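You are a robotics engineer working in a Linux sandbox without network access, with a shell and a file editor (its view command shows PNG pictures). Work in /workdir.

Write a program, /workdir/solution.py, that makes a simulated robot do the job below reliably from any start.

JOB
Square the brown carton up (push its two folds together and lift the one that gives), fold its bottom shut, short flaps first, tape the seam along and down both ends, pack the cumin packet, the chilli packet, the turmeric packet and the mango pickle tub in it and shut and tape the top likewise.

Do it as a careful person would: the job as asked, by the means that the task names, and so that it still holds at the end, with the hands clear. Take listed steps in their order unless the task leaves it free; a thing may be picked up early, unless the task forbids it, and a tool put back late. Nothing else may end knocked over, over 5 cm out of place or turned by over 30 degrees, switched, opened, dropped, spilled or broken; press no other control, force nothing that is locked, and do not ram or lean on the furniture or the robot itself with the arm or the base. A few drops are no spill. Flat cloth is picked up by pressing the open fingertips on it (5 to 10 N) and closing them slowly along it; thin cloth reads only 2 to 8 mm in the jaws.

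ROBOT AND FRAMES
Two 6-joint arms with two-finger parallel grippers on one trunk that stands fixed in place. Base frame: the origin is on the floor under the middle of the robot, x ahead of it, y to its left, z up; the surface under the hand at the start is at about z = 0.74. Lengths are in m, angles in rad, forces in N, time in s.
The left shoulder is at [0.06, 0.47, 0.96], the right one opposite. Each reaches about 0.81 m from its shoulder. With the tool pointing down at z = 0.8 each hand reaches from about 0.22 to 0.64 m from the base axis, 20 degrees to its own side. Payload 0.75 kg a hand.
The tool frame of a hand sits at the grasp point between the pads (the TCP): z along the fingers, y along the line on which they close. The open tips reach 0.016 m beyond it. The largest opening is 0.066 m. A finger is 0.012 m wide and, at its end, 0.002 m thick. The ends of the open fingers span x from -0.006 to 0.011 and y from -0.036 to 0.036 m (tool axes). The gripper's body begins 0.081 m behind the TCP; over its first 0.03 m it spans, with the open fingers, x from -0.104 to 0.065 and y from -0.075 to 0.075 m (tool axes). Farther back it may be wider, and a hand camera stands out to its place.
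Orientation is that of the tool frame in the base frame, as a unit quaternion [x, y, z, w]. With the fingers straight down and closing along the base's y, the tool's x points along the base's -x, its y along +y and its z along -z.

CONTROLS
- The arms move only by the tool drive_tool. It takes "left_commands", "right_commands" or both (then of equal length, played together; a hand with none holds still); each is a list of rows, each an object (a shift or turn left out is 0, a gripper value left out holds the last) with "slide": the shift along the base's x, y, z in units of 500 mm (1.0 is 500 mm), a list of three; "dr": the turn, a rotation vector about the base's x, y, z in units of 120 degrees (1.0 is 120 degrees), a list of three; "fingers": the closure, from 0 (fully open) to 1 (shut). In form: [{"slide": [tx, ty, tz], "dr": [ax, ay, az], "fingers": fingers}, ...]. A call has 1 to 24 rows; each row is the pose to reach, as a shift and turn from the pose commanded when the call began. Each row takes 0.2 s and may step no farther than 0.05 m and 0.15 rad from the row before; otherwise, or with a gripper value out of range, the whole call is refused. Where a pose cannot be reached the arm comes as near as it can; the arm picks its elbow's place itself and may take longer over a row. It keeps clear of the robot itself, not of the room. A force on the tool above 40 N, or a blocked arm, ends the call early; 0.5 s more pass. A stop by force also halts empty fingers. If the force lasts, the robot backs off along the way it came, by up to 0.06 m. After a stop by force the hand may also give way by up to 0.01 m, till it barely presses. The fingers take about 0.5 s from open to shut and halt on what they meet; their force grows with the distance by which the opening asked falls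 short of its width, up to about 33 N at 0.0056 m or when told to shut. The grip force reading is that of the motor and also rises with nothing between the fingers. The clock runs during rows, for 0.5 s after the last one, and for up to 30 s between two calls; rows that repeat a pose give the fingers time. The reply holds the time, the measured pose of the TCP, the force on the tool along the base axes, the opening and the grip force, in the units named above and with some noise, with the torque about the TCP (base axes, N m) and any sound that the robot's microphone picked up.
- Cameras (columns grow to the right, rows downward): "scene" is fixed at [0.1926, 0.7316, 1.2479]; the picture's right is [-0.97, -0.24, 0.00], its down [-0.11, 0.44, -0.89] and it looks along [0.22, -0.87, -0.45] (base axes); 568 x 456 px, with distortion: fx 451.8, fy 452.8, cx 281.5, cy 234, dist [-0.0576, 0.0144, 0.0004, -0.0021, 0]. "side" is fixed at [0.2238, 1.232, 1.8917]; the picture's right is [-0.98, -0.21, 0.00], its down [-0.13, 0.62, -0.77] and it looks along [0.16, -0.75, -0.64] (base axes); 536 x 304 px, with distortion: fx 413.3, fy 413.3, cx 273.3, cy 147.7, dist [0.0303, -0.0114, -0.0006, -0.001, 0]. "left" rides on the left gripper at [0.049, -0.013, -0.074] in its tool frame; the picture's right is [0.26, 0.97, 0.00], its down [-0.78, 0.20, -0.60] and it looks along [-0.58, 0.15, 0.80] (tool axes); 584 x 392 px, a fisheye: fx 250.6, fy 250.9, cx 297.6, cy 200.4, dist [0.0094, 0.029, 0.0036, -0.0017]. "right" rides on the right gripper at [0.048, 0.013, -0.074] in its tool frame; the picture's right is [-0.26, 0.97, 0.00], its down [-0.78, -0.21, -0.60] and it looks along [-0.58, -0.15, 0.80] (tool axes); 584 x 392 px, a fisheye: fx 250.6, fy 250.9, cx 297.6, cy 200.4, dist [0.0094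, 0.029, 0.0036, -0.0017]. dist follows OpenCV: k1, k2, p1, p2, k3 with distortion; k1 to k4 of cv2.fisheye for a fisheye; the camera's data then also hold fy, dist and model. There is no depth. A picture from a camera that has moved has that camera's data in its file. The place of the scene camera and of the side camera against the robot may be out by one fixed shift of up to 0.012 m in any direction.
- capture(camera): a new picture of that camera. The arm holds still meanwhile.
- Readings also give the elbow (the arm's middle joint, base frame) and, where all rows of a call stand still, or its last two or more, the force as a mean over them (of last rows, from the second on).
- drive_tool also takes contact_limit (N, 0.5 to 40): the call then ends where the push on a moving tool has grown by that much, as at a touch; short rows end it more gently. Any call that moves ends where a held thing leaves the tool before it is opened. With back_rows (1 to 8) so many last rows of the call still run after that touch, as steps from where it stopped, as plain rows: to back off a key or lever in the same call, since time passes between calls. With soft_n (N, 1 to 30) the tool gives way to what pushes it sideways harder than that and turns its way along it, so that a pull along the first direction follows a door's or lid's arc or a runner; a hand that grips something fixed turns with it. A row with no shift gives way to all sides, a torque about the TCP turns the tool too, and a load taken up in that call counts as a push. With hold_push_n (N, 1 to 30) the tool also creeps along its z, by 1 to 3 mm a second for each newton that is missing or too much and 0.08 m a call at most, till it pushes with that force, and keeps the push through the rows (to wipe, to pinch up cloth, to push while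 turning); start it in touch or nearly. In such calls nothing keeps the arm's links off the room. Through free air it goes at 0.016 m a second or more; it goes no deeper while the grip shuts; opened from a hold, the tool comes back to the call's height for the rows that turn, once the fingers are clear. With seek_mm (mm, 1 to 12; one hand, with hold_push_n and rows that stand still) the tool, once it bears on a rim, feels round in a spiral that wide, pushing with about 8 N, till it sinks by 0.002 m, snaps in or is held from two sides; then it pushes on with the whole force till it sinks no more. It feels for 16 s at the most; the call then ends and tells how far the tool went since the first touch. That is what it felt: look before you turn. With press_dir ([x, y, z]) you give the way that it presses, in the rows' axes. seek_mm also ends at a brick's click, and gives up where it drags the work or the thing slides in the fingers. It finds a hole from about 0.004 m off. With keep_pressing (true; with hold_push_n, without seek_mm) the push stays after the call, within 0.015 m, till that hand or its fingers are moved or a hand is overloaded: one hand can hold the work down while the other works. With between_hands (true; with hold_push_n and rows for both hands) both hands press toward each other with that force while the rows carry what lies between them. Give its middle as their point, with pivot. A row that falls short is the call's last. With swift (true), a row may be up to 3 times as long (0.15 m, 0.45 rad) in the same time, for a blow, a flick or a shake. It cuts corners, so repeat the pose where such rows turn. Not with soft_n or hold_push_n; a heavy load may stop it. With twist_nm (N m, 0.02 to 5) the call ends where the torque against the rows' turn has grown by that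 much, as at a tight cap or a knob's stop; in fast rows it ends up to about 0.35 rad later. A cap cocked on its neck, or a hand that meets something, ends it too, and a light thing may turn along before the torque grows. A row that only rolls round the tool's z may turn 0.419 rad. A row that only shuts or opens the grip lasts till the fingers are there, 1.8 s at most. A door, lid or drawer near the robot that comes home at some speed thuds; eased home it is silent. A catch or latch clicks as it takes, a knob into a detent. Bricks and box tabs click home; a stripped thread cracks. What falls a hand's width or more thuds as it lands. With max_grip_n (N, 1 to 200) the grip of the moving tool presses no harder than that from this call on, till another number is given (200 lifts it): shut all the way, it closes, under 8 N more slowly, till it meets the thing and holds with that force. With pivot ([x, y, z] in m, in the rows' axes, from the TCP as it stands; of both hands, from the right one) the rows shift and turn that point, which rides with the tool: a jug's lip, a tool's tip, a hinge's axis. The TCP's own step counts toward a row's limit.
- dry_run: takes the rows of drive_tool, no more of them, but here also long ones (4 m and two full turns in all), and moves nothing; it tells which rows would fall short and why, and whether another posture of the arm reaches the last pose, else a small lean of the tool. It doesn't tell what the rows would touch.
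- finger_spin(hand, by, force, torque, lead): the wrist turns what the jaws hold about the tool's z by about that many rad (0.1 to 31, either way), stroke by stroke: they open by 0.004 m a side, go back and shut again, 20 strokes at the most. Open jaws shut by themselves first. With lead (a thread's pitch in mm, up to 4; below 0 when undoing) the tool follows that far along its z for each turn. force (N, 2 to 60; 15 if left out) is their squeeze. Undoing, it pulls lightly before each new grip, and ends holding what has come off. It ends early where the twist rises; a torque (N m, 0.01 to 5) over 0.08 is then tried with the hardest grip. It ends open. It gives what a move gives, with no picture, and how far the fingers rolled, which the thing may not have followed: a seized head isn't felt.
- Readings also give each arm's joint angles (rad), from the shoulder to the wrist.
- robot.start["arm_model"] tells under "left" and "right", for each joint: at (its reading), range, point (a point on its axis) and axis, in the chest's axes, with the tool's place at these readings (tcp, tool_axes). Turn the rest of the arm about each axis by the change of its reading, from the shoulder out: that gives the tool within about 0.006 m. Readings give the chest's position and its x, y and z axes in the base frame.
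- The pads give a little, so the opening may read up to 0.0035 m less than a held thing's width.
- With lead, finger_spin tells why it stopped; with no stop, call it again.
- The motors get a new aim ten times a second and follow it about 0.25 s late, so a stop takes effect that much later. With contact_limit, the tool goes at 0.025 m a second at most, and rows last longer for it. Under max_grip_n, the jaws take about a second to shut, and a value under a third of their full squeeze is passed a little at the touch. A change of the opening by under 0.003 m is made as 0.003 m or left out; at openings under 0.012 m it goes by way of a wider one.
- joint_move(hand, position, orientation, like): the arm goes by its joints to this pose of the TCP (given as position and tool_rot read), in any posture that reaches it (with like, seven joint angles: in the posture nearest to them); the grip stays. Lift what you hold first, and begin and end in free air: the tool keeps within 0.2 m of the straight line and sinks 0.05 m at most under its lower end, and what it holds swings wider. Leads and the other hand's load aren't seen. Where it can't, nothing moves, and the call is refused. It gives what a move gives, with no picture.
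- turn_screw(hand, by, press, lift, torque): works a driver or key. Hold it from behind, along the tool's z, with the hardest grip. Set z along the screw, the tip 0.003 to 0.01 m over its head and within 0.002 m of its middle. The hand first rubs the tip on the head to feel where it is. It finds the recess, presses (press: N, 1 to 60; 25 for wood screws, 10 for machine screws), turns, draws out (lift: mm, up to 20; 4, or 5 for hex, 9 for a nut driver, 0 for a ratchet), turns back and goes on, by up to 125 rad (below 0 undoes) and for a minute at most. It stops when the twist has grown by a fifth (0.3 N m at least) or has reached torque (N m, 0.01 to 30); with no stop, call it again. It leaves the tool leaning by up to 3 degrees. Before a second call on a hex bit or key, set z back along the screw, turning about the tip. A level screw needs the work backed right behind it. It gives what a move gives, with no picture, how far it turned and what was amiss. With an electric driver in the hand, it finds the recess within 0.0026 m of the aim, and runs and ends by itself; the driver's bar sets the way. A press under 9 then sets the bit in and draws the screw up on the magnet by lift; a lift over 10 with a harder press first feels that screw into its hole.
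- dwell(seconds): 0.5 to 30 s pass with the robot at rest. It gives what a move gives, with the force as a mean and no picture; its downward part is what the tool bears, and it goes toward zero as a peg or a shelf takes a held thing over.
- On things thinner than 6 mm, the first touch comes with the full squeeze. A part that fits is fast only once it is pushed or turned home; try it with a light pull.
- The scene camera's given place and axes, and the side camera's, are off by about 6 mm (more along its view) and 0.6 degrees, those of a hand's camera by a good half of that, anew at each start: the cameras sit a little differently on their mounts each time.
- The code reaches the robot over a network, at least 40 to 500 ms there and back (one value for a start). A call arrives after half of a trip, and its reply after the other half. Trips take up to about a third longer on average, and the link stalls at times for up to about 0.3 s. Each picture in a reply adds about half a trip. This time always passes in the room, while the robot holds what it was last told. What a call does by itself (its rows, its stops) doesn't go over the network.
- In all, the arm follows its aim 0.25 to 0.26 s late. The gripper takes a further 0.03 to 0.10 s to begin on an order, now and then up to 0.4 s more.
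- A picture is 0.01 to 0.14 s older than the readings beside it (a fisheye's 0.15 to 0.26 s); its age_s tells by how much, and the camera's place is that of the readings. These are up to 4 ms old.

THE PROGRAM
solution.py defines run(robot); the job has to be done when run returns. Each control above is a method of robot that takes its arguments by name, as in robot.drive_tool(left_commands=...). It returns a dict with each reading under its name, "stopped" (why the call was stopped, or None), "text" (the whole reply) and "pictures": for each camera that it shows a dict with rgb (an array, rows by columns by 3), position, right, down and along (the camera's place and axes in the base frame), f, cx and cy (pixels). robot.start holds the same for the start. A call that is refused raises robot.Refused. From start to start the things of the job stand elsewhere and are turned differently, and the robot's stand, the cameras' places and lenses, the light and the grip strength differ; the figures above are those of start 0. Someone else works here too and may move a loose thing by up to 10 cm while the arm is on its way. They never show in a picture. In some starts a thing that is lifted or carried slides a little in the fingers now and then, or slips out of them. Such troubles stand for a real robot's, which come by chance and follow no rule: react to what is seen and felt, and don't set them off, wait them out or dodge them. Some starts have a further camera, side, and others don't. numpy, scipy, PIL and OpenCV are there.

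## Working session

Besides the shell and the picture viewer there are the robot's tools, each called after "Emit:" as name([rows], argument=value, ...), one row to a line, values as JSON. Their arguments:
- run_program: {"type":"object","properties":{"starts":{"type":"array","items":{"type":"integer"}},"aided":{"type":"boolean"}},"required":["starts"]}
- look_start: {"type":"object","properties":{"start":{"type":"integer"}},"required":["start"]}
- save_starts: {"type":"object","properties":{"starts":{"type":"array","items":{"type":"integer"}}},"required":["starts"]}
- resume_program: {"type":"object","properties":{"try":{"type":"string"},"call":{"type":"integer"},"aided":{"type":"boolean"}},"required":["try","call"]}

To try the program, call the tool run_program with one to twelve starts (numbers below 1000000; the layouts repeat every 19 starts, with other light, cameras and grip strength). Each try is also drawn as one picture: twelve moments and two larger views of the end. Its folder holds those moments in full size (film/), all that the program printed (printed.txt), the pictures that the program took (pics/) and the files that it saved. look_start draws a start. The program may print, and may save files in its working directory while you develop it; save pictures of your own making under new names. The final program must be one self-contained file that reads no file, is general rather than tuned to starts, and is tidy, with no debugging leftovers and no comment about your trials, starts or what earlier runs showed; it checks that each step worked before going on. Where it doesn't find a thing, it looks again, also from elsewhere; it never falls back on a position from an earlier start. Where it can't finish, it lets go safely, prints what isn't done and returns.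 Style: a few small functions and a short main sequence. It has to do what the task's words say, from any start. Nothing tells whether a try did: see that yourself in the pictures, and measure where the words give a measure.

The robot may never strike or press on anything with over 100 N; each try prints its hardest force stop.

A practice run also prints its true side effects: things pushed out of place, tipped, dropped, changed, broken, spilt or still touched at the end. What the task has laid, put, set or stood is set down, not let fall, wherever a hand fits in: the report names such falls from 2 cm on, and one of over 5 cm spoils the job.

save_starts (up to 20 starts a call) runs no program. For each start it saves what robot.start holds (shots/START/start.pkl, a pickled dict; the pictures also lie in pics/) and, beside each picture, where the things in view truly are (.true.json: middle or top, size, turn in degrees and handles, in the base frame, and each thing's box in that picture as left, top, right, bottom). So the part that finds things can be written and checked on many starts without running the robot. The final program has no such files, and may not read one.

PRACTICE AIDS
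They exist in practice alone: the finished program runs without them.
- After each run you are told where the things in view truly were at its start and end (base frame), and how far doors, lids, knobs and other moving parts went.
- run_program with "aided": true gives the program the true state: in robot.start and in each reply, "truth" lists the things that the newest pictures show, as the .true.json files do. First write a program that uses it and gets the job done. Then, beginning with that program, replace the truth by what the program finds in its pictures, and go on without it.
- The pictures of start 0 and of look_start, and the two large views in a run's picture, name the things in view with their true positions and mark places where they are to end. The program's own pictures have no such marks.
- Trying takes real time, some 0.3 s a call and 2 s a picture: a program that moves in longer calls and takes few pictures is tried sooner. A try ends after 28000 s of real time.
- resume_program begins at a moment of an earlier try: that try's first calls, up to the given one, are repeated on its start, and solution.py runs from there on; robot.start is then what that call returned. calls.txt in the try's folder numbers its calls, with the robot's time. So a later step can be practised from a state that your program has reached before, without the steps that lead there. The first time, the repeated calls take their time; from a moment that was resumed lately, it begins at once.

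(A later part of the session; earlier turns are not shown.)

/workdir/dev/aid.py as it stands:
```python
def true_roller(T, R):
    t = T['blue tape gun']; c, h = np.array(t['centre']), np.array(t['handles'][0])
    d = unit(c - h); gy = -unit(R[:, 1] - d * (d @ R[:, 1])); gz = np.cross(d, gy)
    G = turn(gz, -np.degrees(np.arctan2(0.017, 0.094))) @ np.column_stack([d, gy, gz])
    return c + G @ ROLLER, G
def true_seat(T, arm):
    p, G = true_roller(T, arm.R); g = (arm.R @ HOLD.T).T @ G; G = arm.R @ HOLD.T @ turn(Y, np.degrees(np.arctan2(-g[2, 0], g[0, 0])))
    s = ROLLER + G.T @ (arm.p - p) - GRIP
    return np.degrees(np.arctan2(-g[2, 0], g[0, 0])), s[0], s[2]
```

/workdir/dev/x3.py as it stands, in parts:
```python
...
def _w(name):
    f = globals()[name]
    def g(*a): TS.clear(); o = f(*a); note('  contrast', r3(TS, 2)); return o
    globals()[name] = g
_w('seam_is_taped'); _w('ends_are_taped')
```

Emit:
run_program(starts=[209,211,212,214,216,217,218,219,222,226], aided=true)

```text
start 209: the program ran to its end; ended at 923 s after 491 calls; force stops 0; side effects: none; picture: runs/062_start209/film.png
truly, at the start (base frame, m): brown carton middle [0.335, 0.06, 0.742], turned -80.0 degrees; cumin packet middle [0.507, 0.165, 0.758], turned 101.0 degrees; brown carton inside top [0.292, 0.052, 0.818], turned -80.0 degrees; chilli packet middle [0.576, 0.049, 0.758], turned -79.0 degrees; turmeric packet middle [0.563, -0.057, 0.758], turned -89.0 degrees; mango pickle tub middle [0.591, -0.137, 0.774], turned -7.0 degrees; brown carton back wall middle [0.361, -0.088, 0.751], turned to 178.0 degrees (shut 90.0, open 0.0); brown carton back bottom flap middle [0.274, -0.103, 0.751], turned to 0.0 degrees (shut 90.0, open 0.0);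 brown carton right wall middle [0.367, -0.118, 0.744], turned to 2.0 degrees (shut 90.0, open 0.0); brown carton right bottom flap middle [0.283, -0.132, 0.744], turned to -0.0 degrees (shut 90.0, open 0.0); brown carton back top flap middle [0.449, -0.072, 0.751], turned to 0.0 degrees (shut 90.0, open 0.0); brown carton right top flap middle [0.45, -0.103, 0.744], turned to -0.0 degrees (shut 90.0, open 0.0); brown carton left top flap middle [0.414, 0.104, 0.748], turned to 0.0 degrees (shut 90.0, open 0.0); brown carton front bottom flap middle [0.248, 0.045, 0.742], turned to 0.0 degrees (shut 90.0, open 0.0); brown carton left wall middle [0.33, 0.09, 0.748], turned to 2.0 degrees (shut 90.0, open 0.0); blue tape gun middle [0.434, -0.271, 0.769], turned 0.0 degrees
truly, at the end (base frame, m): brown carton middle [0.365, -0.058, 0.792], turned 160.0 degrees; cumin packet middle [0.438, -0.034, 0.765], turned -23.0 degrees; brown carton inside top [0.392, 0.014, 0.748], turned 160.0 degrees; chilli packet middle [0.306, 0.014, 0.765], turned 160.0 degrees; turmeric packet middle [0.377, -0.015, 0.761], turned 159.0 degrees; mango pickle tub middle [0.404, 0.058, 0.777], turned 30.0 degrees; blue tape gun middle [0.439, -0.273, 0.769], turned -1.0 degrees; brown carton right top flap middle [0.327, 0.039, 0.839], turned to 90.0 degrees (shut 90.0, open 0.0); brown carton back top flap middle [0.404, 0.051, 0.843], turned to 90.3 degrees (shut 90.0, open 0.0); brown carton back wall middle [0.418, 0.087, 0.792], turned to 90.5 degrees (shut 90.0, open 0.0); brown carton front top flap middle [0.378, -0.022, 0.843], turned to 90.3 degrees (shut 90.0, open 0.0); brown carton right wall middle [0.291, 0.052, 0.792], turned to 89.5 degrees (shut 90.0, open 0.0); brown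 carton left top flap middle [0.456, -0.01, 0.839], turned to 90.0 degrees (shut 90.0, open 0.0); brown carton right bottom flap middle [0.327, 0.039, 0.745], turned to 89.7 degrees (shut 90.0, open 0.0); brown carton back bottom flap middle [0.404, 0.051, 0.742], turned to 90.0 degrees (shut 90.0, open 0.0); duster middle [0.483, -0.534, 0.76], its own corners [[0.441, -0.571, 0.744], [0.398, -0.513, 0.756], [0.572, -0.51, 0.744], [0.546, -0.57, 0.745]], 24% lying open
truly, parts that move: brown carton back wall turns from 90 (shut) to 0 (open) degrees: 178 at the start, 45 to 178 on the way, 90.5 at the end; brown carton back bottom flap turns from 90 (shut) to 0 (open) degrees: 0 at the start, -0.6 to 90.3 on the way, 90 at the end; brown carton right wall turns from 90 (shut) to 0 (open) degrees: 2 at the start, 2 to 135 on the way, 89.5 at the end; brown carton right bottom flap turns from 90 (shut) to 0 (open) degrees: -0 at the start, -0 to 132.8 on the way, 89.7 at the end; brown carton back top flap turns from 90 (shut) to 0 (open) degrees: 0 at the start, -1.2 to 90.3 on the way, 90.3 at the end; brown carton right top flap turns from 90 (shut) to 0 (open) degrees: -0 at the start, -0.6 to 132.6 on the way, 90 at the end; brown carton left top flap turns from 90 (shut) to 0 (open) degrees: 0 at the start, -1.5 to 132.4 on the way, 90 at the end; brown carton front bottom flap turns from 90 (shut) to 0 (open) degrees: 0 at the start, -1.2 to 90.3 on the way, 90 at the end

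start 211: the program ran to its end; ended at 853 s after 429 calls; force stops 0; side effects: none; picture: runs/062_start211/film.png
truly, at the start (base frame, m): brown carton middle [0.385, 0.12, 0.742], turned -90.0 degrees; cumin packet middle [0.584, 0.186, 0.758], turned 34.0 degrees; brown carton inside top [0.34, 0.12, 0.818], turned -90.0 degrees; chilli packet middle [0.585, 0.087, 0.758], turned -89.0 degrees; turmeric packet middle [0.568, 0.004, 0.758], turned -170.0 degrees; mango pickle tub middle [0.563, -0.098, 0.774], turned 163.0 degrees; brown carton back bottom flap middle [0.296, -0.03, 0.751], turned to 0.0 degrees (shut 90.0, open 0.0); brown carton right bottom flap middle [0.3, -0.06, 0.744], turned to -0.0 degrees (shut 90.0, open 0.0); brown carton left bottom flap middle [0.3, 0.15, 0.748], turned to 0.0 degrees (shut 90.0, open 0.0); brown carton left wall middle [0.385, 0.15, 0.748], turned to 2.0 degrees (shut 90.0, open 0.0); brown carton back wall middle [0.385, -0.03, 0.751], turned to 178.0 degrees (shut 90.0, open 0.0); brown carton right wall middle [0.385, -0.06, 0.744], turned to 2.0 degrees (shut 90.0, open 0.0); brown carton front bottom flap middle [0.296, 0.12, 0.742], turned to 0.0 degrees (shut 90.0, open 0.0); brown carton left top flap middle [0.47, 0.15, 0.748], turned to 0.0 degrees (shut 90.0, open 0.0); blue tape gun middle [0.419, -0.217, 0.769], turned 0.0 degrees; brown carton front top flap middle [0.474, 0.12, 0.742], turned to 0.0 degrees (shut 90.0, open 0.0)
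truly, at the end (base frame, m): brown carton middle [0.369, -0.056, 0.792], turned 155.0 degrees; cumin packet middle [0.462, -0.045, 0.765], turned -23.0 degrees; brown carton inside top [0.401, 0.013, 0.748], turned 155.0 degrees; chilli packet middle [0.344, 0.005, 0.765], turned 152.0 degrees; turmeric packet middle [0.417, -0.028, 0.771], turned 157.0 degrees; mango pickle tub middle [0.42, 0.054, 0.777], turned -170.0 degrees; blue tape gun middle [0.42, -0.215, 0.769], turned 2.0 degrees; brown carton right top flap middle [0.337, 0.044, 0.839], turned to 89.9 degrees (shut 90.0, open 0.0); brown carton back top flap middle [0.414, 0.05, 0.843], turned to 90.2 degrees (shut 90.0, open 0.0); brown carton right wall middle [0.302, 0.059, 0.792], turned to 88.2 degrees (shut 90.0, open 0.0); brown carton back wall middle [0.43, 0.085, 0.792], turned to 91.8 degrees (shut 90.0, open 0.0); brown carton front top flap middle [0.385, -0.022, 0.843], turned to 90.2 degrees (shut 90.0, open 0.0); brown carton left top flap middle [0.461, -0.016, 0.839], turned to 89.9 degrees (shut 90.0, open 0.0); duster middle [0.483, -0.484, 0.76], its own corners [[0.441, -0.521, 0.744], [0.398, -0.463, 0.756], [0.572, -0.46, 0.744], [0.546, -0.52, 0.745]], 24% lying open; brown carton right bottom flap middle [0.337, 0.044, 0.745], turned to 89.7 degrees (shut 90.0, open 0.0); brown carton back bottom flap middle [0.414, 0.05, 0.742], turned to 90.0 degrees (shut 90.0, open 0.0)
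truly, parts that move: brown carton back bottom flap turns from 90 (shut) to 0 (open) degrees: 0 at the start, -0.4 to 90.3 on the way, 90 at the end; brown carton right bottom flap turns from 90 (shut) to 0 (open) degrees: -0 at the start, -0 to 132.7 on the way, 89.7 at the end; brown carton left bottom flap turns from 90 (shut) to 0 (open) degrees: 0 at the start, 0 to 133.3 on the way, 89.7 at the end; brown carton left wall turns from 90 (shut) to 0 (open) degrees: 2 at the start, 2 to 135 on the way, 88.2 at the end; brown carton back wall turns from 90 (shut) to 0 (open) degrees: 178 at the start, 45 to 178 on the way, 91.8 at the end; brown carton right wall turns from 90 (shut) to 0 (open) degrees: 2 at the start, 2 to 135 on the way, 88.2 at the end; brown carton front bottom flap turns from 90 (shut) to 0 (open) degrees: 0 at the start, 0 to 90.3 on the way, 90 at the end; brown carton left top flap turns from 90 (shut) to 0 (open) degrees: 0 at the start, -0.2 to 124.4 on the way, 89.9 at the end

start 212: the program ran to its end; ended at 599 s after 336 calls; force stops 0; side effects: none; picture: runs/062_start212/film.png
truly, at the start (base frame, m): brown carton middle [0.395, 0.065, 0.742], turned -116.0 degrees; cumin packet middle [0.609, 0.124, 0.758], turned -64.0 degrees; brown carton inside top [0.354, 0.084, 0.818], turned -116.0 degrees; chilli packet middle [0.612, 0.04, 0.758], turned -90.0 degrees; turmeric packet middle [0.612, -0.037, 0.758], turned -84.0 degrees; mango pickle tub middle [0.64, -0.13, 0.774], turned 52.0 degrees; brown carton back wall middle [0.329, -0.07, 0.751], turned to 178.0 degrees (shut 90.0, open 0.0); brown carton back top flap middle [0.409, -0.109, 0.751], turned to 0.0 degrees (shut 90.0, open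 0.0); brown carton left bottom flap middle [0.331, 0.129, 0.748], turned to 0.0 degrees (shut 90.0, open 0.0); brown carton front bottom flap middle [0.315, 0.103, 0.742], turned to 0.0 degrees (shut 90.0, open 0.0); brown carton back bottom flap middle [0.249, -0.032, 0.751], turned to 0.0 degrees (shut 90.0, open 0.0); brown carton right bottom flap middle [0.24, -0.06, 0.744], turned to -0.0 degrees (shut 90.0, open 0.0); blue tape gun middle [0.421, -0.26, 0.769], turned 4.0 degrees; brown carton left wall middle [0.408, 0.092, 0.748], turned to 2.0 degrees (shut 90.0, open 0.0); brown carton front top flap middle [0.475, 0.026, 0.742], turned to 0.0 degrees (shut 90.0, open 0.0); brown carton left top flap middle [0.484, 0.055, 0.748], turned to 0.0 degrees (shut 90.0, open 0.0)
truly, at the end (base frame, m): brown carton middle [0.4, 0.029, 0.792], turned -88.0 degrees; cumin packet middle [0.351, 0.099, 0.765], turned -96.0 degrees; brown carton inside top [0.323, 0.026, 0.748], turned -88.0 degrees; chilli packet middle [0.613, 0.038, 0.758], turned -110.0 degrees; turmeric packet middle [0.612, -0.037, 0.758], turned -84.0 degrees; mango pickle tub middle [0.64, -0.13, 0.774], turned 52.0 degrees; brown carton back top flap middle [0.247, 0.018, 0.881], turned to -0.1 degrees (shut 90.0, open 0.0); brown carton left top flap middle [0.32, 0.13, 0.877], turned to -0.0 degrees (shut 90.0, open 0.0); brown carton front top flap middle [0.401, 0.029, 0.881], turned to -0.8 degrees (shut 90.0, open 0.0); brown carton right top flap middle [0.327, -0.084, 0.877], turned to 0.0 degrees (shut 90.0, open 0.0); brown carton left wall middle [0.32, 0.13, 0.792], turned to 87.4 degrees (shut 90.0, open 0.0); brown carton back wall middle [0.247, 0.018, 0.793], turned to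 92.6 degrees (shut 90.0, open 0.0); brown carton right wall middle [0.327, -0.084, 0.792], turned to 87.4 degrees (shut 90.0, open 0.0); brown carton left bottom flap middle [0.323, 0.092, 0.746], turned to 89.9 degrees (shut 90.0, open 0.0); brown carton back bottom flap middle [0.285, 0.019, 0.742], turned to 90.0 degrees (shut 90.0, open 0.0); brown carton front bottom flap middle [0.362, 0.028, 0.742], turned to 90.2 degrees (shut 90.0, open 0.0)
truly, parts that move: brown carton back wall turns from 90 (shut) to 0 (open) degrees: 178 at the start, 45 to 178 on the way, 92.6 at the end; brown carton back top flap turns from 90 (shut) to 0 (open) degrees: 0 at the start, -0.3 to 1.8 on the way, -0.1 at the end; brown carton left bottom flap turns from 90 (shut) to 0 (open) degrees: 0 at the start, 0 to 128.9 on the way, 89.9 at the end; brown carton front bottom flap turns from 90 (shut) to 0 (open) degrees: 0 at the start, -1.5 to 90.3 on the way, 90.2 at the end; brown carton back bottom flap turns from 90 (shut) to 0 (open) degrees: 0 at the start, -1.5 to 90.3 on the way, 90 at the end; brown carton right bottom flap turns from 90 (shut) to 0 (open) degrees: -0 at the start, -0 to 133 on the way, 89.9 at the end; brown carton left wall turns from 90 (shut) to 0 (open) degrees: 2 at the start, 2 to 135 on the way, 87.4 at the end; brown carton front top flap turns from 90 (shut) to 0 (open) degrees: 0 at the start, -3.9 to 3.1 on the way, -0.8 at the end
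pack the chilli packet: something was in the way of the left hand
pack the chilli packet: something was in the way of the left hand
pack the chilli packet: something was in the way of the left hand
Failed('could not pack the chilli packet')

start 214: the program ran to its end; ended at 756 s after 432 calls; force stops 1, the hardest at 40 N; side effects: none; picture: runs/062_start214/film.png
truly, at the start (base frame, m): brown carton middle [0.346, 0.079, 0.742], turned -76.0 degrees; cumin packet middle [0.599, 0.144, 0.758], turned -59.0 degrees; brown carton inside top [0.302, 0.068, 0.818], turned -76.0 degrees; chilli packet middle [0.58, 0.055, 0.758], turned -83.0 degrees; turmeric packet middle [0.586, -0.029, 0.758], turned -115.0 degrees; mango pickle tub middle [0.603, -0.152, 0.774], turned -28.0 degrees; brown carton left top flap middle [0.421, 0.128, 0.748], turned to 0.0 degrees (shut 90.0, open 0.0); brown carton left wall middle [0.338, 0.108, 0.748], turned to 2.0 degrees (shut 90.0, open 0.0); brown carton front top flap middle [0.432, 0.1, 0.742], turned to 0.0 degrees (shut 90.0, open 0.0); brown carton left bottom flap middle [0.256, 0.087, 0.748], turned to 0.0 degrees (shut 90.0, open 0.0); brown carton back bottom flap middle [0.295, -0.088, 0.751], turned to 0.0 degrees (shut 90.0, open 0.0); brown carton front bottom flap middle [0.259, 0.057, 0.742], turned to 0.0 degrees (shut 90.0, open 0.0); brown carton right bottom flap middle [0.306, -0.117, 0.744], turned to -0.0 degrees (shut 90.0, open 0.0); brown carton back wall middle [0.382, -0.067, 0.751], turned to 178.0 degrees (shut 90.0, open 0.0); brown carton right wall middle [0.389, -0.096, 0.744], turned to 2.0 degrees (shut 90.0, open 0.0); brown carton back top flap middle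 [0.468, -0.046, 0.751], turned to 0.0 degrees (shut 90.0, open 0.0)
truly, at the end (base frame, m): brown carton middle [0.403, -0.012, 0.792], turned -91.0 degrees; cumin packet middle [0.356, 0.058, 0.765], turned -103.0 degrees; brown carton inside top [0.326, -0.011, 0.748], turned -91.0 degrees; chilli packet middle [0.353, -0.072, 0.765], turned -79.0 degrees; turmeric packet middle [0.624, -0.017, 0.758], turned -76.0 degrees; mango pickle tub middle [0.603, -0.152, 0.774], turned -28.0 degrees; brown carton right top flap middle [0.324, -0.119, 0.877], turned to 0.0 degrees (shut 90.0, open 0.0); brown carton back top flap middle [0.25, -0.012, 0.881], turned to 0.5 degrees (shut 90.0, open 0.0); brown carton front top flap middle [0.404, -0.013, 0.881], turned to -1.4 degrees (shut 90.0, open 0.0); brown carton left top flap middle [0.329, 0.095, 0.877], turned to -1.4 degrees (shut 90.0, open 0.0); brown carton right wall middle [0.324, -0.119, 0.792], turned to 88.7 degrees (shut 90.0, open 0.0); brown carton back wall middle [0.249, -0.012, 0.793], turned to 91.3 degrees (shut 90.0, open 0.0); brown carton left wall middle [0.329, 0.095, 0.792], turned to 88.7 degrees (shut 90.0, open 0.0); brown carton right bottom flap middle [0.324, -0.081, 0.746], turned to 89.8 degrees (shut 90.0, open 0.0); brown carton back bottom flap middle [0.287, -0.013, 0.742], turned to 89.9 degrees (shut 90.0, open 0.0); brown carton front bottom flap middle [0.365, -0.012, 0.742], turned to 90.1 degrees (shut 90.0, open 0.0)
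truly, parts that move: brown carton left top flap turns from 90 (shut) to 0 (open) degrees: 0 at the start, -1.5 to 0 on the way, -1.4 at the end; brown carton left wall turns from 90 (shut) to 0 (open) degrees: 2 at the start, 2 to 135 on the way, 88.7 at the end; brown carton front top flap turns from 90 (shut) to 0 (open) degrees: 0 at the start, -3.1 to 1.9 on the way, -1.4 at the end; brown carton left bottom flap turns from 90 (shut) to 0 (open) degrees: 0 at the start, 0 to 132.5 on the way, 89.8 at the end; brown carton back bottom flap turns from 90 (shut) to 0 (open) degrees: 0 at the start, -0.9 to 90.3 on the way, 89.9 at the end; brown carton front bottom flap turns from 90 (shut) to 0 (open) degrees: 0 at the start, -1.1 to 90.4 on the way, 90.1 at the end; brown carton right bottom flap turns from 90 (shut) to 0 (open) degrees: -0 at the start, -0 to 132.5 on the way, 89.8 at the end; brown carton back wall turns from 90 (shut) to 0 (open) degrees: 178 at the start, 45 to 178 on the way, 91.3 at the end
square the carton up: stopped in row 3 (right hand): the force on the tool passed its limit at 40 N (the readings are from after the stop); the commanded pose is now the measured one
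pack the turmeric packet: the turmeric packet was missed
pack the turmeric packet: something was in the way of the right hand
pack the turmeric packet: something was in the way of the right hand
Failed('could not pack the turmeric packet')

start 216: the program ran to its end; ended at 611 s after 314 calls; force stops 0; side effects: none; picture: runs/062_start216/film.png
truly, at the start (base frame, m): brown carton middle [0.385, 0.17, 0.742], turned -90.0 degrees; cumin packet middle [0.66, 0.272, 0.758], turned 174.0 degrees; brown carton inside top [0.34, 0.17, 0.818], turned -90.0 degrees; chilli packet middle [0.571, 0.189, 0.758], turned -115.0 degrees; turmeric packet middle [0.636, 0.065, 0.758], turned 107.0 degrees; mango pickle tub middle [0.633, -0.111, 0.774], turned 52.0 degrees; brown carton back bottom flap middle [0.296, 0.02, 0.751], turned to 0.0 degrees (shut 90.0, open 0.0); brown carton right bottom flap middle [0.3, -0.01, 0.744], turned to -0.0 degrees (shut 90.0, open 0.0); brown carton left top flap middle [0.47, 0.2, 0.748], turned to 0.0 degrees (shut 90.0, open 0.0); brown carton left wall middle [0.385, 0.2, 0.748], turned to 2.0 degrees (shut 90.0, open 0.0); brown carton back wall middle [0.385, 0.02, 0.751], turned to 178.0 degrees (shut 90.0, open 0.0); brown carton right wall middle [0.385, -0.01, 0.744], turned to 2.0 degrees (shut 90.0, open 0.0); brown carton front top flap middle [0.474, 0.17, 0.742], turned to 0.0 degrees (shut 90.0, open 0.0); blue tape gun middle [0.419, -0.167, 0.769], turned 0.0 degrees; brown carton left bottom flap middle [0.3, 0.2, 0.748], turned to 0.0 degrees (shut 90.0, open 0.0); brown carton back top flap middle [0.474, 0.02, 0.751], turned to 0.0 degrees (shut 90.0, open 0.0)
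truly, at the end (base frame, m): brown carton middle [0.389, -0.016, 0.792], turned -90.0 degrees; cumin packet middle [0.342, 0.058, 0.765], turned -95.0 degrees; brown carton inside top [0.312, -0.016, 0.748], turned -90.0 degrees; chilli packet middle [0.343, -0.073, 0.765], turned -88.0 degrees; turmeric packet middle [0.636, 0.065, 0.758], turned 107.0 degrees; mango pickle tub middle [0.633, -0.111, 0.774], turned 52.0 degrees; brown carton front top flap middle [0.389, -0.016, 0.881], turned to -0.1 degrees (shut 90.0, open 0.0); brown carton left top flap middle [0.313, 0.088, 0.877], turned to -0.0 degrees (shut 90.0, open 0.0); brown carton right top flap middle [0.312, -0.126, 0.877], turned to 0.0 degrees (shut 90.0, open 0.0); blue tape gun middle [0.421, -0.197, 0.77], turned 1.0 degrees; brown carton left wall middle [0.313, 0.088, 0.793], turned to 87.4 degrees (shut 90.0, open 0.0); brown carton right wall middle [0.311, -0.126, 0.793], turned to 87.4 degrees (shut 90.0, open 0.0); carton leaflet middle [0.799, 0.055, 0.873], turned -90.0 degrees; brown carton back top flap middle [0.235, -0.022, 0.882], turned to -0.4 degrees (shut 90.0, open 0.0); brown carton left bottom flap middle [0.314, 0.05, 0.746], turned to 89.8 degrees (shut 90.0, open 0.0); brown carton front bottom flap middle [0.351, -0.016, 0.742], turned to 90.1 degrees (shut 90.0, open 0.0)
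truly, parts that move: brown carton back bottom flap turns from 90 (shut) to 0 (open) degrees: 0 at the start, -0.1 to 90.3 on the way, 89.9 at the end; brown carton right bottom flap turns from 90 (shut) to 0 (open) degrees: -0 at the start, -0 to 132.9 on the way, 89.8 at the end; brown carton left top flap turns from 90 (shut) to 0 (open) degrees: 0 at the start, 0 to 0 on the way, -0 at the end; brown carton left wall turns from 90 (shut) to 0 (open) degrees: 2 at the start, 2 to 135 on the way, 87.4 at the end; brown carton back wall turns from 90 (shut) to 0 (open) degrees: 178 at the start, 45 to 178 on the way, 92.6 at the end; brown carton right wall turns from 90 (shut) to 0 (open) degrees: 2 at the start, 2 to 135 on the way, 87.4 at the end; brown carton front top flap turns from 90 (shut) to 0 (open) degrees: 0 at the start, -1 to 2.3 on the way, -0.1 at the end; brown carton left bottom flap turns from 90 (shut) to 0 (open) degrees: 0 at the start, 0 to 131.8 on the way, 89.8 at the end
Failed('the turmeric packet is out of reach')

start 217: the program ran to its end; ended at 907 s after 475 calls; force stops 0; side effects: none; picture: runs/062_start217/film.png
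truly, at the start (base frame, m): brown carton middle [0.385, 0.02, 0.742], turned -90.0 degrees; cumin packet middle [0.585, 0.07, 0.758], turned -87.0 degrees; brown carton inside top [0.34, 0.02, 0.818], turned -90.0 degrees; chilli packet middle [0.585, -0.013, 0.758], turned -89.0 degrees; turmeric packet middle [0.585, -0.097, 0.758], turned -93.0 degrees; mango pickle tub middle [0.654, -0.184, 0.774], turned 30.0 degrees; brown carton left bottom flap middle [0.3, 0.05, 0.748], turned to 0.0 degrees (shut 90.0, open 0.0); brown carton left wall middle [0.385, 0.05, 0.748], turned to 2.0 degrees (shut 90.0, open 0.0); brown carton front bottom flap middle [0.296, 0.02, 0.742], turned to 0.0 degrees (shut 90.0, open 0.0); brown carton left top flap middle [0.47, 0.05, 0.748], turned to 0.0 degrees (shut 90.0, open 0.0); brown carton front top flap middle [0.474, 0.02, 0.742], turned to 0.0 degrees (shut 90.0, open 0.0); brown carton back bottom flap middle [0.296, -0.13, 0.751], turned to 0.0 degrees (shut 90.0, open 0.0); brown carton back wall middle [0.385, -0.13, 0.751], turned to 178.0 degrees (shut 90.0, open 0.0); brown carton right bottom flap middle [0.3, -0.16, 0.744], turned to -0.0 degrees (shut 90.0, open 0.0); brown carton back top flap middle [0.474, -0.13, 0.751], turned to 0.0 degrees (shut 90.0, open 0.0); brown carton right wall middle [0.385, -0.16, 0.744], turned to 2.0 degrees (shut 90.0, open 0.0)
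truly, at the end (base frame, m): brown carton middle [0.362, -0.065, 0.792], turned 158.0 degrees; cumin packet middle [0.423, -0.034, 0.765], turned 160.0 degrees; brown carton inside top [0.391, 0.007, 0.748], turned 158.0 degrees; chilli packet middle [0.305, 0.011, 0.765], turned 159.0 degrees; turmeric packet middle [0.365, -0.015, 0.769], turned 159.0 degrees; mango pickle tub middle [0.409, 0.052, 0.777], turned 77.0 degrees; blue tape gun middle [0.416, -0.321, 0.77], turned -5.0 degrees; brown carton right top flap middle [0.326, 0.033, 0.839], turned to 90.0 degrees (shut 90.0, open 0.0); brown carton back top flap middle [0.403, 0.044, 0.843], turned to 90.3 degrees (shut 90.0, open 0.0); brown carton front top flap middle [0.377, -0.029, 0.843], turned to 90.3 degrees (shut 90.0, open 0.0); brown carton right wall middle [0.291, 0.047, 0.792], turned to 88.9 degrees (shut 90.0, open 0.0); brown carton back wall middle [0.417, 0.079, 0.792], turned to 91.1 degrees (shut 90.0, open 0.0); brown carton left top flap middle [0.453, -0.019, 0.839], turned to 90.0 degrees (shut 90.0, open 0.0); brown carton right bottom flap middle [0.326, 0.033, 0.745], turned to 89.7 degrees (shut 90.0, open 0.0); brown carton back bottom flap middle [0.403, 0.044, 0.742], turned to 90.0 degrees (shut 90.0, open 0.0); brown carton front bottom flap middle [0.377, -0.029, 0.742], turned to 90.0 degrees (shut 90.0, open 0.0)
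truly, parts that move: brown carton left bottom flap turns from 90 (shut) to 0 (open) degrees: 0 at the start, 0 to 133.3 on the way, 89.7 at the end; brown carton left wall turns from 90 (shut) to 0 (open) degrees: 2 at the start, 2 to 135 on the way, 88.9 at the end; brown carton front bottom flap turns from 90 (shut) to 0 (open) degrees: 0 at the start, -1.4 to 90.3 on the way, 90 at the end; brown carton left top flap turns from 90 (shut) to 0 (open) degrees: 0 at the start, 0 to 131.4 on the way, 90 at the end; brown carton front top flap turns from 90 (shut) to 0 (open) degrees: 0 at the start, -1.8 to 90.3 on the way, 90.3 at the end; brown carton back bottom flap turns from 90 (shut) to 0 (open) degrees: 0 at the start, -0.8 to 90.3 on the way, 90 at the end; brown carton back wall turns from 90 (shut) to 0 (open) degrees: 178 at the start, 45 to 178 on the way, 91.1 at the end; brown carton right bottom flap turns from 90 (shut) to 0 (open) degrees: -0 at the start, -0 to 128.7 on the way, 89.7 at the end
pack the chilli packet: something was in the way of the left hand

start 218: the program ran to its end; ended at 556 s after 311 calls; force stops 0; side effects: none; picture: runs/062_start218/film.png
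truly, at the start (base frame, m): brown carton middle [0.358, 0.088, 0.742], turned -85.0 degrees; cumin packet middle [0.652, 0.127, 0.758], turned -105.0 degrees; brown carton inside top [0.313, 0.084, 0.818], turned -85.0 degrees; chilli packet middle [0.534, 0.051, 0.758], turned -10.0 degrees; turmeric packet middle [0.632, -0.064, 0.758], turned -106.0 degrees; mango pickle tub middle [0.654, -0.153, 0.774], turned -9.0 degrees; brown carton left wall middle [0.355, 0.118, 0.748], turned to 2.0 degrees (shut 90.0, open 0.0); brown carton left bottom flap middle [0.27, 0.111, 0.748], turned to 0.0 degrees (shut 90.0, open 0.0); brown carton front bottom flap middle [0.269, 0.08, 0.742], turned to 0.0 degrees (shut 90.0, open 0.0); brown carton left top flap middle [0.44, 0.126, 0.748], turned to 0.0 degrees (shut 90.0, open 0.0); brown carton front top flap middle [0.446, 0.097, 0.742], turned to 0.0 degrees (shut 90.0, open 0.0); brown carton back bottom flap middle [0.283, -0.069, 0.751], turned to 0.0 degrees (shut 90.0, open 0.0); brown carton right bottom flap middle [0.29, -0.099, 0.744], turned to -0.0 degrees (shut 90.0, open 0.0); brown carton back wall middle [0.372, -0.061, 0.751], turned to 178.0 degrees (shut 90.0, open 0.0); brown carton right wall middle [0.374, -0.091, 0.744], turned to 2.0 degrees (shut 90.0, open 0.0); brown carton back top flap middle [0.46, -0.053, 0.751], turned to 0.0 degrees (shut 90.0, open 0.0)
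truly, at the end (base frame, m): brown carton middle [0.379, -0.005, 0.792], turned -91.0 degrees; cumin packet middle [0.331, 0.067, 0.765], turned -101.0 degrees; brown carton inside top [0.302, -0.004, 0.748], turned -91.0 degrees; chilli packet middle [0.332, -0.071, 0.765], turned 94.0 degrees; turmeric packet middle [0.646, -0.034, 0.758], turned -88.0 degrees; mango pickle tub middle [0.654, -0.153, 0.774], turned -9.0 degrees; brown carton front top flap middle [0.38, -0.005, 0.881], turned to -1.2 degrees (shut 90.0, open 0.0); brown carton left top flap middle [0.303, 0.101, 0.877], turned to -0.0 degrees (shut 90.0, open 0.0); blue tape gun middle [0.419, -0.291, 0.77], turned -3.0 degrees; brown carton right top flap middle [0.301, -0.113, 0.877], turned to 0.0 degrees (shut 90.0, open 0.0); brown carton left wall middle [0.303, 0.101, 0.792], turned to 88.9 degrees (shut 90.0, open 0.0); brown carton back top flap middle [0.225, -0.006, 0.881], turned to -0.4 degrees (shut 90.0, open 0.0); brown carton front bottom flap middle [0.341, -0.005, 0.742], turned to 90.1 degrees (shut 90.0, open 0.0); brown carton left bottom flap middle [0.303, 0.063, 0.746], turned to 89.8 degrees (shut 90.0, open 0.0); brown carton right wall middle [0.301, -0.113, 0.792], turned to 88.9 degrees (shut 90.0, open 0.0); brown carton back wall middle [0.225, -0.006, 0.792], turned to 91.1 degrees (shut 90.0, open 0.0)
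truly, parts that move: brown carton left wall turns from 90 (shut) to 0 (open) degrees: 2 at the start, 2 to 135 on the way, 88.9 at the end; brown carton left bottom flap turns from 90 (shut) to 0 (open) degrees: 0 at the start, 0 to 129.5 on the way, 89.8 at the end; brown carton front bottom flap turns from 90 (shut) to 0 (open) degrees: 0 at the start, -1.5 to 90.3 on the way, 90.1 at the end; brown carton left top flap turns from 90 (shut) to 0 (open) degrees: 0 at the start, 0 to 0 on the way, -0 at the end; brown carton front top flap turns from 90 (shut) to 0 (open) degrees: 0 at the start, -1.8 to 1.7 on the way, -1.2 at the end; brown carton back bottom flap turns from 90 (shut) to 0 (open) degrees: 0 at the start, -1.3 to 90.3 on the way, 90 at the end; brown carton right bottom flap turns from 90 (shut) to 0 (open) degrees: -0 at the start, -0 to 132.9 on the way, 89.8 at the end; brown carton back wall turns from 90 (shut) to 0 (open) degrees: 178 at the start, 45 to 178 on the way, 91.1 at the end
pack the turmeric packet: the turmeric packet was missed
Failed('the turmeric packet is out of reach')

start 219: the program ran to its end; ended at 1013 s after 451 calls; force stops 0; side effects: none; picture: runs/062_start219/film.png
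truly, at the start (base frame, m): cumin packet middle [0.521, 0.132, 0.758], turned 41.0 degrees; brown carton inside top [0.29, 0.019, 0.818], turned -66.0 degrees; chilli packet middle [0.576, 0.023, 0.758], turned -92.0 degrees; turmeric packet middle [0.603, -0.073, 0.758], turned -81.0 degrees; mango pickle tub middle [0.62, -0.196, 0.774], turned -1.0 degrees; brown carton back bottom flap middle [0.311, -0.136, 0.751], turned to 0.0 degrees (shut 90.0, open 0.0); brown carton right bottom flap middle [0.327, -0.162, 0.744], turned to -0.0 degrees (shut 90.0, open 0.0); brown carton back wall middle [0.392, -0.1, 0.751], turned to 178.0 degrees (shut 90.0, open 0.0); blue tape gun middle [0.414, -0.259, 0.769], turned -2.0 degrees; brown carton back top flap middle [0.473, -0.064, 0.751], turned to 0.0 degrees (shut 90.0, open 0.0); brown carton left wall middle [0.319, 0.064, 0.748], turned to 2.0 degrees (shut 90.0, open 0.0); brown carton front bottom flap middle [0.25, 0.001, 0.742], turned to 0.0 degrees (shut 90.0, open 0.0); brown carton left top flap middle [0.397, 0.099, 0.748], turned to 0.0 degrees (shut 90.0, open 0.0); brown carton left bottom flap middle [0.241, 0.03, 0.748], turned to 0.0 degrees (shut 90.0, open 0.0); brown carton front top flap middle [0.412, 0.073, 0.742], turned to 0.0 degrees (shut 90.0, open 0.0)
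truly, at the end (base frame, m): brown carton middle [0.351, -0.054, 0.792], turned 156.0 degrees; cumin packet middle [0.434, -0.04, 0.765], turned -28.0 degrees; brown carton inside top [0.383, 0.016, 0.748], turned 156.0 degrees; chilli packet middle [0.307, 0.017, 0.765], turned 161.0 degrees; turmeric packet middle [0.369, -0.011, 0.761], turned 151.0 degrees; mango pickle tub middle [0.402, 0.061, 0.777], turned 43.0 degrees; blue tape gun middle [0.413, -0.26, 0.769], turned -4.0 degrees; brown carton right top flap middle [0.319, 0.045, 0.839], turned to 90.0 degrees (shut 90.0, open 0.0); brown carton back top flap middle [0.397, 0.053, 0.843], turned to 90.3 degrees (shut 90.0, open 0.0); brown carton right wall middle [0.284, 0.061, 0.792], turned to 89.2 degrees (shut 90.0, open 0.0); brown carton front top flap middle [0.367, -0.019, 0.843], turned to 90.3 degrees (shut 90.0, open 0.0); brown carton back wall middle [0.412, 0.087, 0.792], turned to 90.8 degrees (shut 90.0, open 0.0); brown carton left top flap middle [0.444, -0.012, 0.839], turned to 90.0 degrees (shut 90.0, open 0.0); brown carton back bottom flap middle [0.397, 0.053, 0.742], turned to 90.0 degrees (shut 90.0, open 0.0); brown carton left wall middle [0.479, -0.027, 0.792], turned to 89.2 degrees (shut 90.0, open 0.0); brown carton front bottom flap middle [0.367, -0.019, 0.742], turned to 90.0 degrees (shut 90.0, open 0.0)
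truly, parts that move: brown carton back bottom flap turns from 90 (shut) to 0 (open) degrees: 0 at the start, -1 to 90.3 on the way, 90 at the end; brown carton right bottom flap turns from 90 (shut) to 0 (open) degrees: -0 at the start, -0 to 129.7 on the way, 89.7 at the end; brown carton back wall turns from 90 (shut) to 0 (open) degrees: 178 at the start, 45 to 178 on the way, 90.8 at the end; brown carton back top flap turns from 90 (shut) to 0 (open) degrees: 0 at the start, -1.2 to 90.3 on the way, 90.3 at the end; brown carton left wall turns from 90 (shut) to 0 (open) degrees: 2 at the start, 2 to 135 on the way, 89.2 at the end; brown carton front bottom flap turns from 90 (shut) to 0 (open) degrees: 0 at the start, -1.8 to 90.3 on the way, 90 at the end; brown carton left top flap turns from 90 (shut) to 0 (open) degrees: 0 at the start, 0 to 129.7 on the way, 90 at the end; brown carton left bottom flap turns from 90 (shut) to 0 (open) degrees: 0 at the start, 0 to 130.8 on the way, 89.7 at the end

start 222: the program ran to its end; ended at 835 s after 449 calls; force stops 0; side effects: none; picture: runs/062_start222/film.png
truly, at the start (base frame, m): brown carton middle [0.385, 0.12, 0.742], turned -90.0 degrees; cumin packet middle [0.608, 0.201, 0.758], turned 178.0 degrees; brown carton inside top [0.34, 0.12, 0.818], turned -90.0 degrees; chilli packet middle [0.585, 0.087, 0.758], turned -89.0 degrees; turmeric packet middle [0.554, -0.008, 0.758], turned -170.0 degrees; mango pickle tub middle [0.586, -0.104, 0.774], turned -104.0 degrees; brown carton back bottom flap middle [0.296, -0.03, 0.751], turned to 0.0 degrees (shut 90.0, open 0.0); brown carton right bottom flap middle [0.3, -0.06, 0.744], turned to -0.0 degrees (shut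 90.0, open 0.0); brown carton back wall middle [0.385, -0.03, 0.751], turned to 178.0 degrees (shut 90.0, open 0.0); brown carton right wall middle [0.385, -0.06, 0.744], turned to 2.0 degrees (shut 90.0, open 0.0); brown carton left wall middle [0.385, 0.15, 0.748], turned to 2.0 degrees (shut 90.0, open 0.0); brown carton left top flap middle [0.47, 0.15, 0.748], turned to 0.0 degrees (shut 90.0, open 0.0); brown carton left bottom flap middle [0.3, 0.15, 0.748], turned to 0.0 degrees (shut 90.0, open 0.0); blue tape gun middle [0.419, -0.217, 0.769], turned 0.0 degrees; brown carton front top flap middle [0.474, 0.12, 0.742], turned to 0.0 degrees (shut 90.0, open 0.0); brown carton back top flap middle [0.474, -0.03, 0.751], turned to 0.0 degrees (shut 90.0, open 0.0)
truly, at the end (base frame, m): brown carton middle [0.364, -0.062, 0.792], turned 157.0 degrees; cumin packet middle [0.443, -0.045, 0.765], turned 150.0 degrees; brown carton inside top [0.394, 0.009, 0.748], turned 157.0 degrees; chilli packet middle [0.32, 0.007, 0.765], turned 163.0 degrees; turmeric packet middle [0.38, -0.017, 0.763], turned -14.0 degrees; mango pickle tub middle [0.407, 0.049, 0.777], turned -76.0 degrees; blue tape gun middle [0.423, -0.222, 0.769], turned 2.0 degrees; brown carton right top flap middle [0.329, 0.038, 0.839], turned to 90.0 degrees (shut 90.0, open 0.0); brown carton back top flap middle [0.404, 0.046, 0.843], turned to 90.3 degrees (shut 90.0, open 0.0); brown carton front top flap middle [0.379, -0.027, 0.843], turned to 90.3 degrees (shut 90.0, open 0.0); brown carton right wall middle [0.293, 0.052, 0.792], turned to 88.0 degrees (shut 90.0, open 0.0); brown carton back wall middle [0.419, 0.081, 0.792], turned to 92.0 degrees (shut 90.0, open 0.0); brown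 carton left top flap middle [0.454, -0.018, 0.839], turned to 90.0 degrees (shut 90.0, open 0.0); duster middle [0.483, -0.484, 0.76], its own corners [[0.441, -0.521, 0.744], [0.397, -0.464, 0.756], [0.572, -0.461, 0.744], [0.546, -0.52, 0.745]], 24% lying open; brown carton right bottom flap middle [0.329, 0.038, 0.745], turned to 89.7 degrees (shut 90.0, open 0.0); brown carton back bottom flap middle [0.404, 0.046, 0.742], turned to 90.0 degrees (shut 90.0, open 0.0)
truly, parts that move: brown carton back bottom flap turns from 90 (shut) to 0 (open) degrees: 0 at the start, -0.7 to 90.3 on the way, 90 at the end; brown carton right bottom flap turns from 90 (shut) to 0 (open) degrees: -0 at the start, -0 to 132.1 on the way, 89.7 at the end; brown carton back wall turns from 90 (shut) to 0 (open) degrees: 178 at the start, 45 to 178 on the way, 92 at the end; brown carton right wall turns from 90 (shut) to 0 (open) degrees: 2 at the start, 2 to 135 on the way, 88 at the end; brown carton left wall turns from 90 (shut) to 0 (open) degrees: 2 at the start, 2 to 135 on the way, 88 at the end; brown carton left top flap turns from 90 (shut) to 0 (open) degrees: 0 at the start, -1.1 to 131 on the way, 90 at the end; brown carton left bottom flap turns from 90 (shut) to 0 (open) degrees: 0 at the start, 0 to 130 on the way, 89.7 at the end; brown carton front top flap turns from 90 (shut) to 0 (open) degrees: 0 at the start, -1.5 to 90.3 on the way, 90.3 at the end

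start 226: the program ran to its end; ended at 900 s after 465 calls; force stops 0; side effects: none; picture: runs/062_start226/film.png
truly, at the start (base frame, m): brown carton middle [0.385, 0.07, 0.742], turned -90.0 degrees; cumin packet middle [0.606, 0.12, 0.758], turned 168.0 degrees; brown carton inside top [0.34, 0.07, 0.818], turned -90.0 degrees; chilli packet middle [0.585, 0.037, 0.758], turned -89.0 degrees; turmeric packet middle [0.585, -0.047, 0.758], turned -93.0 degrees; mango pickle tub middle [0.641, -0.127, 0.774], turned -22.0 degrees; brown carton left wall middle [0.385, 0.1, 0.748], turned to 2.0 degrees (shut 90.0, open 0.0); brown carton left top flap middle [0.47, 0.1, 0.748], turned to 0.0 degrees (shut 90.0, open 0.0); brown carton left bottom flap middle [0.3, 0.1, 0.748], turned to 0.0 degrees (shut 90.0, open 0.0); brown carton back bottom flap middle [0.296, -0.08, 0.751], turned to 0.0 degrees (shut 90.0, open 0.0); brown carton back wall middle [0.385, -0.08, 0.751], turned to 178.0 degrees (shut 90.0, open 0.0); brown carton front top flap middle [0.474, 0.07, 0.742], turned to 0.0 degrees (shut 90.0, open 0.0); blue tape gun middle [0.419, -0.267, 0.769], turned 0.0 degrees; brown carton front bottom flap middle [0.296, 0.07, 0.742], turned to 0.0 degrees (shut 90.0, open 0.0); brown carton back top flap middle [0.474, -0.08, 0.751], turned to 0.0 degrees (shut 90.0, open 0.0)
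truly, at the end (base frame, m): brown carton middle [0.371, -0.062, 0.792], turned 155.0 degrees; cumin packet middle [0.451, -0.046, 0.765], turned 148.0 degrees; brown carton inside top [0.403, 0.008, 0.748], turned 155.0 degrees; chilli packet middle [0.364, -0.009, 0.765], turned 157.0 degrees; turmeric packet middle [0.404, -0.025, 0.789], turned 148.0 degrees; mango pickle tub middle [0.413, 0.048, 0.777], turned 9.0 degrees; blue tape gun middle [0.414, -0.272, 0.769], turned -2.0 degrees; brown carton right top flap middle [0.338, 0.04, 0.839], turned to 90.0 degrees (shut 90.0, open 0.0); brown carton back top flap middle [0.413, 0.046, 0.843], turned to 90.3 degrees (shut 90.0, open 0.0); brown carton front top flap middle [0.387, -0.027, 0.843], turned to 90.3 degrees (shut 90.0, open 0.0); brown carton right wall middle [0.303, 0.054, 0.792], turned to 87.4 degrees (shut 90.0, open 0.0); brown carton back wall middle [0.429, 0.081, 0.792], turned to 92.6 degrees (shut 90.0, open 0.0); brown carton left top flap middle [0.462, -0.02, 0.839], turned to 90.0 degrees (shut 90.0, open 0.0); brown carton left wall middle [0.497, -0.035, 0.792], turned to 87.4 degrees (shut 90.0, open 0.0); brown carton back bottom flap middle [0.413, 0.046, 0.742], turned to 90.0 degrees (shut 90.0, open 0.0); brown carton front bottom flap middle [0.387, -0.027, 0.742], turned to 90.0 degrees (shut 90.0, open 0.0)
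truly, parts that move: brown carton left wall turns from 90 (shut) to 0 (open) degrees: 2 at the start, 2 to 135 on the way, 87.4 at the end; brown carton left top flap turns from 90 (shut) to 0 (open) degrees: 0 at the start, 0 to 132.8 on the way, 90 at the end; brown carton left bottom flap turns from 90 (shut) to 0 (open) degrees: 0 at the start, 0 to 129.9 on the way, 89.7 at the end; brown carton back bottom flap turns from 90 (shut) to 0 (open) degrees: 0 at the start, -0.5 to 90.3 on the way, 90 at the end; brown carton back wall turns from 90 (shut) to 0 (open) degrees: 178 at the start, 45 to 178 on the way, 92.6 at the end; brown carton front top flap turns from 90 (shut) to 0 (open) degrees: 0 at the start, -1.8 to 90.3 on the way, 90.3 at the end; brown carton front bottom flap turns from 90 (shut) to 0 (open) degrees: 0 at the start, -0.9 to 90.3 on the way, 90 at the end; brown carton back top flap turns from 90 (shut) to 0 (open) degrees: 0 at the start, -0.6 to 90.3 on the way, 90.3 at the end
```

```bash
cd /workdir; for r in runs/062_*; do echo "$r: $(grep -h 'contrast\|_taped\|END\|EXC' $r/note.txt | sed -E 's/^#[0-9]+ +//; s/contrast//; s/seam_is_taped/S/; s/ends_are_taped/E/' | tr '\n' ' ' | sed 's/, /,/g' | cut -c1-520)"; done
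```

```text
runs/062_start209: S True  [0.74,0.75,0.7,0.66,0.7,0.71,0.73] E True  [1.11,1.14,0.37,0.35] S False  [-0.01,0.02,0.01,-0.02,0.03,0.02,0.0] S True  [0.7,0.71,0.7,0.67,0.67,0.68,0.73] E True  [0.67,0.63,0.09,0.1] ===== END 923s 
runs/062_start211: S True  [0.67,0.7,0.64,0.63,0.64,0.67,0.7] E True  [1.13,1.29,0.47,0.43] S False  [-0.01,0.0,-0.01,-0.06,0.02,0.03,-0.0] S True  [0.63,0.66,0.63,0.63,0.61,0.67,0.69] E True  [0.46,0.43,0.13,0.12] ===== END 853s 
runs/062_start212: S True  [0.72,0.71,0.7,0.66,0.68,0.68,0.71] E True  [1.07,1.16,0.35,0.29] S False  [-0.05,0.02,-0.04,-0.05,0.03,0.06,0.0] EXC Failed('could not pack the chilli packet') ['steps','pack','ensure'] 
runs/062_start214: S True  [0.69,0.72,0.69,0.65,0.67,0.69,0.72] E True  [1.19,1.16,0.41,0.35] S False  [-0.01,-0.01,0.0,-0.03,0.02,0.04,-0.01] EXC Failed('could not pack the turmeric packet') ['steps','pack','ensure'] 
runs/062_start216: S True  [0.69,0.71,0.67,0.66,0.69,0.71,0.72] E True  [1.15,1.16,0.21,0.15] S False  [-0.02,-0.01,-0.02,0.0,0.02,0.09,-0.0] EXC Failed('the turmeric packet is out of reach') ['steps','pack','ensure','<lambda>','pack','draw_near'] 
runs/062_start217: S True  [0.64,0.64,0.63,0.62,0.64,0.67,0.68] E True  [1.11,1.08,0.38,0.33] S False  [-0.04,-0.0,0.01,-0.03,0.01,0.03,-0.0] S True  [0.63,0.64,0.64,0.62,0.63,0.65,0.68] E True  [0.59,0.52,0.13,0.13] ===== END 906s 
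runs/062_start218: S True  [0.65,0.68,0.68,0.63,0.65,0.7,0.7] E True  [1.22,1.26,0.42,0.4] S False  [0.04,0.04,0.02,0.02,0.01,0.02,-0.01] EXC Failed('the turmeric packet is out of reach') ['steps','pack','ensure','<lambda>','pack','draw_near'] 
runs/062_start219: S True  [0.74,0.75,0.7,0.69,0.71,0.73,0.73] E True  [1.14,1.14,0.37,0.31] S False  [-0.0,0.01,0.01,0.01,0.02,0.08,-0.01] S True  [0.71,0.73,0.71,0.67,0.68,0.72,0.73] E True  [0.71,0.64,0.2,0.19] ===== END 1013s 
runs/062_start222: S True  [0.63,0.66,0.65,0.62,0.64,0.67,0.68] E True  [1.15,1.07,0.58,0.52] S False  [-0.01,0.04,0.03,-0.01,0.02,0.06,-0.01] S True  [0.61,0.62,0.65,0.62,0.62,0.66,0.69] E True  [0.65,0.59,0.16,0.15] ===== END 835s 
runs/062_start226: S True  [0.61,0.63,0.63,0.62,0.64,0.68,0.69] E True  [1.17,1.15,0.42,0.35] S False  [0.0,0.0,0.03,-0.01,0.02,0.08,-0.0] S True  [0.6,0.62,0.63,0.62,0.61,0.64,0.69] E True  [0.5,0.44,0.11,0.12] ===== END 900s 
```

```bash
cd /workdir; python3 dev/tp.py 062_start209 062_start211 062_start219 | sed -E 's/m\([^)]*\)//g' | cut -c1-700
```

```text
062_start209
#148(20,25)t(26,24,0)l-0c1o2 #150(18,-66)t(19,-73,-9)l-9c1o2 #151(12,-62)t(15,-70,-8)l-9c1o2 #152(-3,-18)t(1,-21,-7)l-5c0o2rr #153(-5,-8)t(-9,-4,-12)l-6c1o2 #154(-18,2)t(-20,1,-13)l-5c1o2 #155(-75,-0)t(-61,0,-10)l4c1o2rr #161(-6,0)t(-17,-0,-1)l58c1o2rrrrrr #162(5,-20)t(2,-17,-1)l61c1o2 #163(-2,-56)t(2,-66,13)l60c2o3rr #164(28,-52)t(45,-59,17)l33c2o3SNAP
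#410(20,25)t(22,28,-1)l-0c-1o2 #412(18,-69)t(23,-76,-6)l-8c-1o2 #413(12,-65)t(16,-69,-7)l-9c-1o2 #414(-3,-21)t(1,-24,-12)l-4c-1o2rr #415(-5,-11)t(-6,-5,-18)l-5c-1o2 #416(-18,-1)t(-23,1,-21)l-5c-1o2 #417(-75,-3)t(-63,1,-17)l4c-1o2 #423(-8,-1)t(-9,-3,-3)l57c-1o2rrrrr #424(3,-21)t(1,-16,-4)l61c-1o2 #425(-4,-57)t(1,-59,-10)l62c-1o2rr #426(27,-54)t(32,-54,-4)l37c-1o2SNAPrSNAPrSNAP
#456(20,25)t(17,29,-1)l-1c2o2 #458(18,-70)t(16,-79,-8)l-9c2o2 #459(12,-66)t(11,-67,-7)l-9c2o2 #460(-3,-22)t(2,-24,-7)l-5c2o2rr #461(-5,-12)t(-2,-8,-11)l-5c2o2 #462(-18,-2)t(-25,1,-14)l-6c2o2 #463(-75,-4)t(-62,0,-8)l4c2o2rr #469(-8,-1)t(-10,-2,1)l57c2o2rrrrr #470(3,-21)t(-0,-15,1)l62c2o2 #471(-4,-57)t(1,-59,-2)l61c2o2rr #472(27,-54)t(34,-56,3)l36c3o2SNAPrSNAP
062_start211
#151(20,25)t(23,24,-3)l1c5o2 #153(18,-66)t(15,-70,2)l-8c5o2 #154(12,-62)t(15,-67,-1)l-8c5o2 #155(-3,-18)t(1,-21,-2)l-4c5o2rr #156(-5,-8)t(-7,-4,-11)l-4c5o2 #157(-18,2)t(-25,2,-12)l-5c5o2 #158(-75,0)t(-61,0,-11)l5c5o2rr #164(-4,1)t(-8,-4,-6)l58c4o2rrrrrr #165(7,-19)t(1,-17,-6)l63c4o2 #166(0,-55)t(1,-62,-7)l63c5o2rr #167(30,-50)t(36,-55,-5)l37c5o3SNAP
#394(20,25)t(21,33,-10)l0c4o2 #396(18,-68)t(21,-71,-7)l-8c4o2 #397(12,-64)t(16,-68,-7)l-8c4o2 #398(-3,-20)t(-0,-16,-13)l-3c4o3rr #399(-5,-10)t(-37,5,-19)l-8c4o2r #400(-18,-0)t(-29,5,-16)l-5c4o2 #401(-75,-2)t(-70,0,-12)l4c4o2rr #407(-5,1)t(-6,-4,-0)l58c4o2rrrrr #408(6,-20)t(4,-13,-5)l63c4o2 #409(-1,-56)t(1,-55,-13)l64c4o2rr #410(29,-51)t(37,-55,-3)l38c5o2SNAP
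062_start219
#156(20,25)t(13,31,-3)l-0c-8o2 #158(18,-71)t(22,-69,-3)l-8c-8o2 #159(12,-67)t(11,-66,-2)l-8c-8o2 #160(-3,-23)t(-0,-23,-4)l-4c-10o2rr #161(-5,-13)t(-9,-2,-10)l-5c-9o2 #162(-18,-3)t(-30,1,-7)l-7c-9o2r #163(-75,-5)t(-72,-0,-4)l3c-9o2rr #169(-8,-1)t(-4,-8,-2)l57c-8o2rrrrr #170(3,-21)t(4,-20,-4)l61c-8o2 #171(-4,-57)t(1,-63,-11)l62c-8o2rr #172(27,-54)t(41,-55,-6)l36c-8o2SNAP
#416(20,25)t(22,30,-5)l0c-9o2 #418(18,-69)t(18,-67,-4)l-8c-9o2 #419(12,-65)t(13,-66,-5)l-8c-9o2 #420(-3,-21)t(-2,-17,-10)l-3c-9o3rr #421(-5,-11)t(-6,-6,-10)l-4c-9o3r #422(-18,-1)t(-27,5,-12)l-6c-9o2 #423(-75,-3)t(-71,0,-7)l3c-9o2rr #429(-8,-1)t(-6,-6,3)l56c-9o2rrrrr #430(3,-21)t(3,-15,-1)l61c-9o2 #431(-4,-57)t(2,-62,-1)l61c-9o3rr #432(27,-53)t(39,-56,1)l36c-9o3SNAPrSNAP
```

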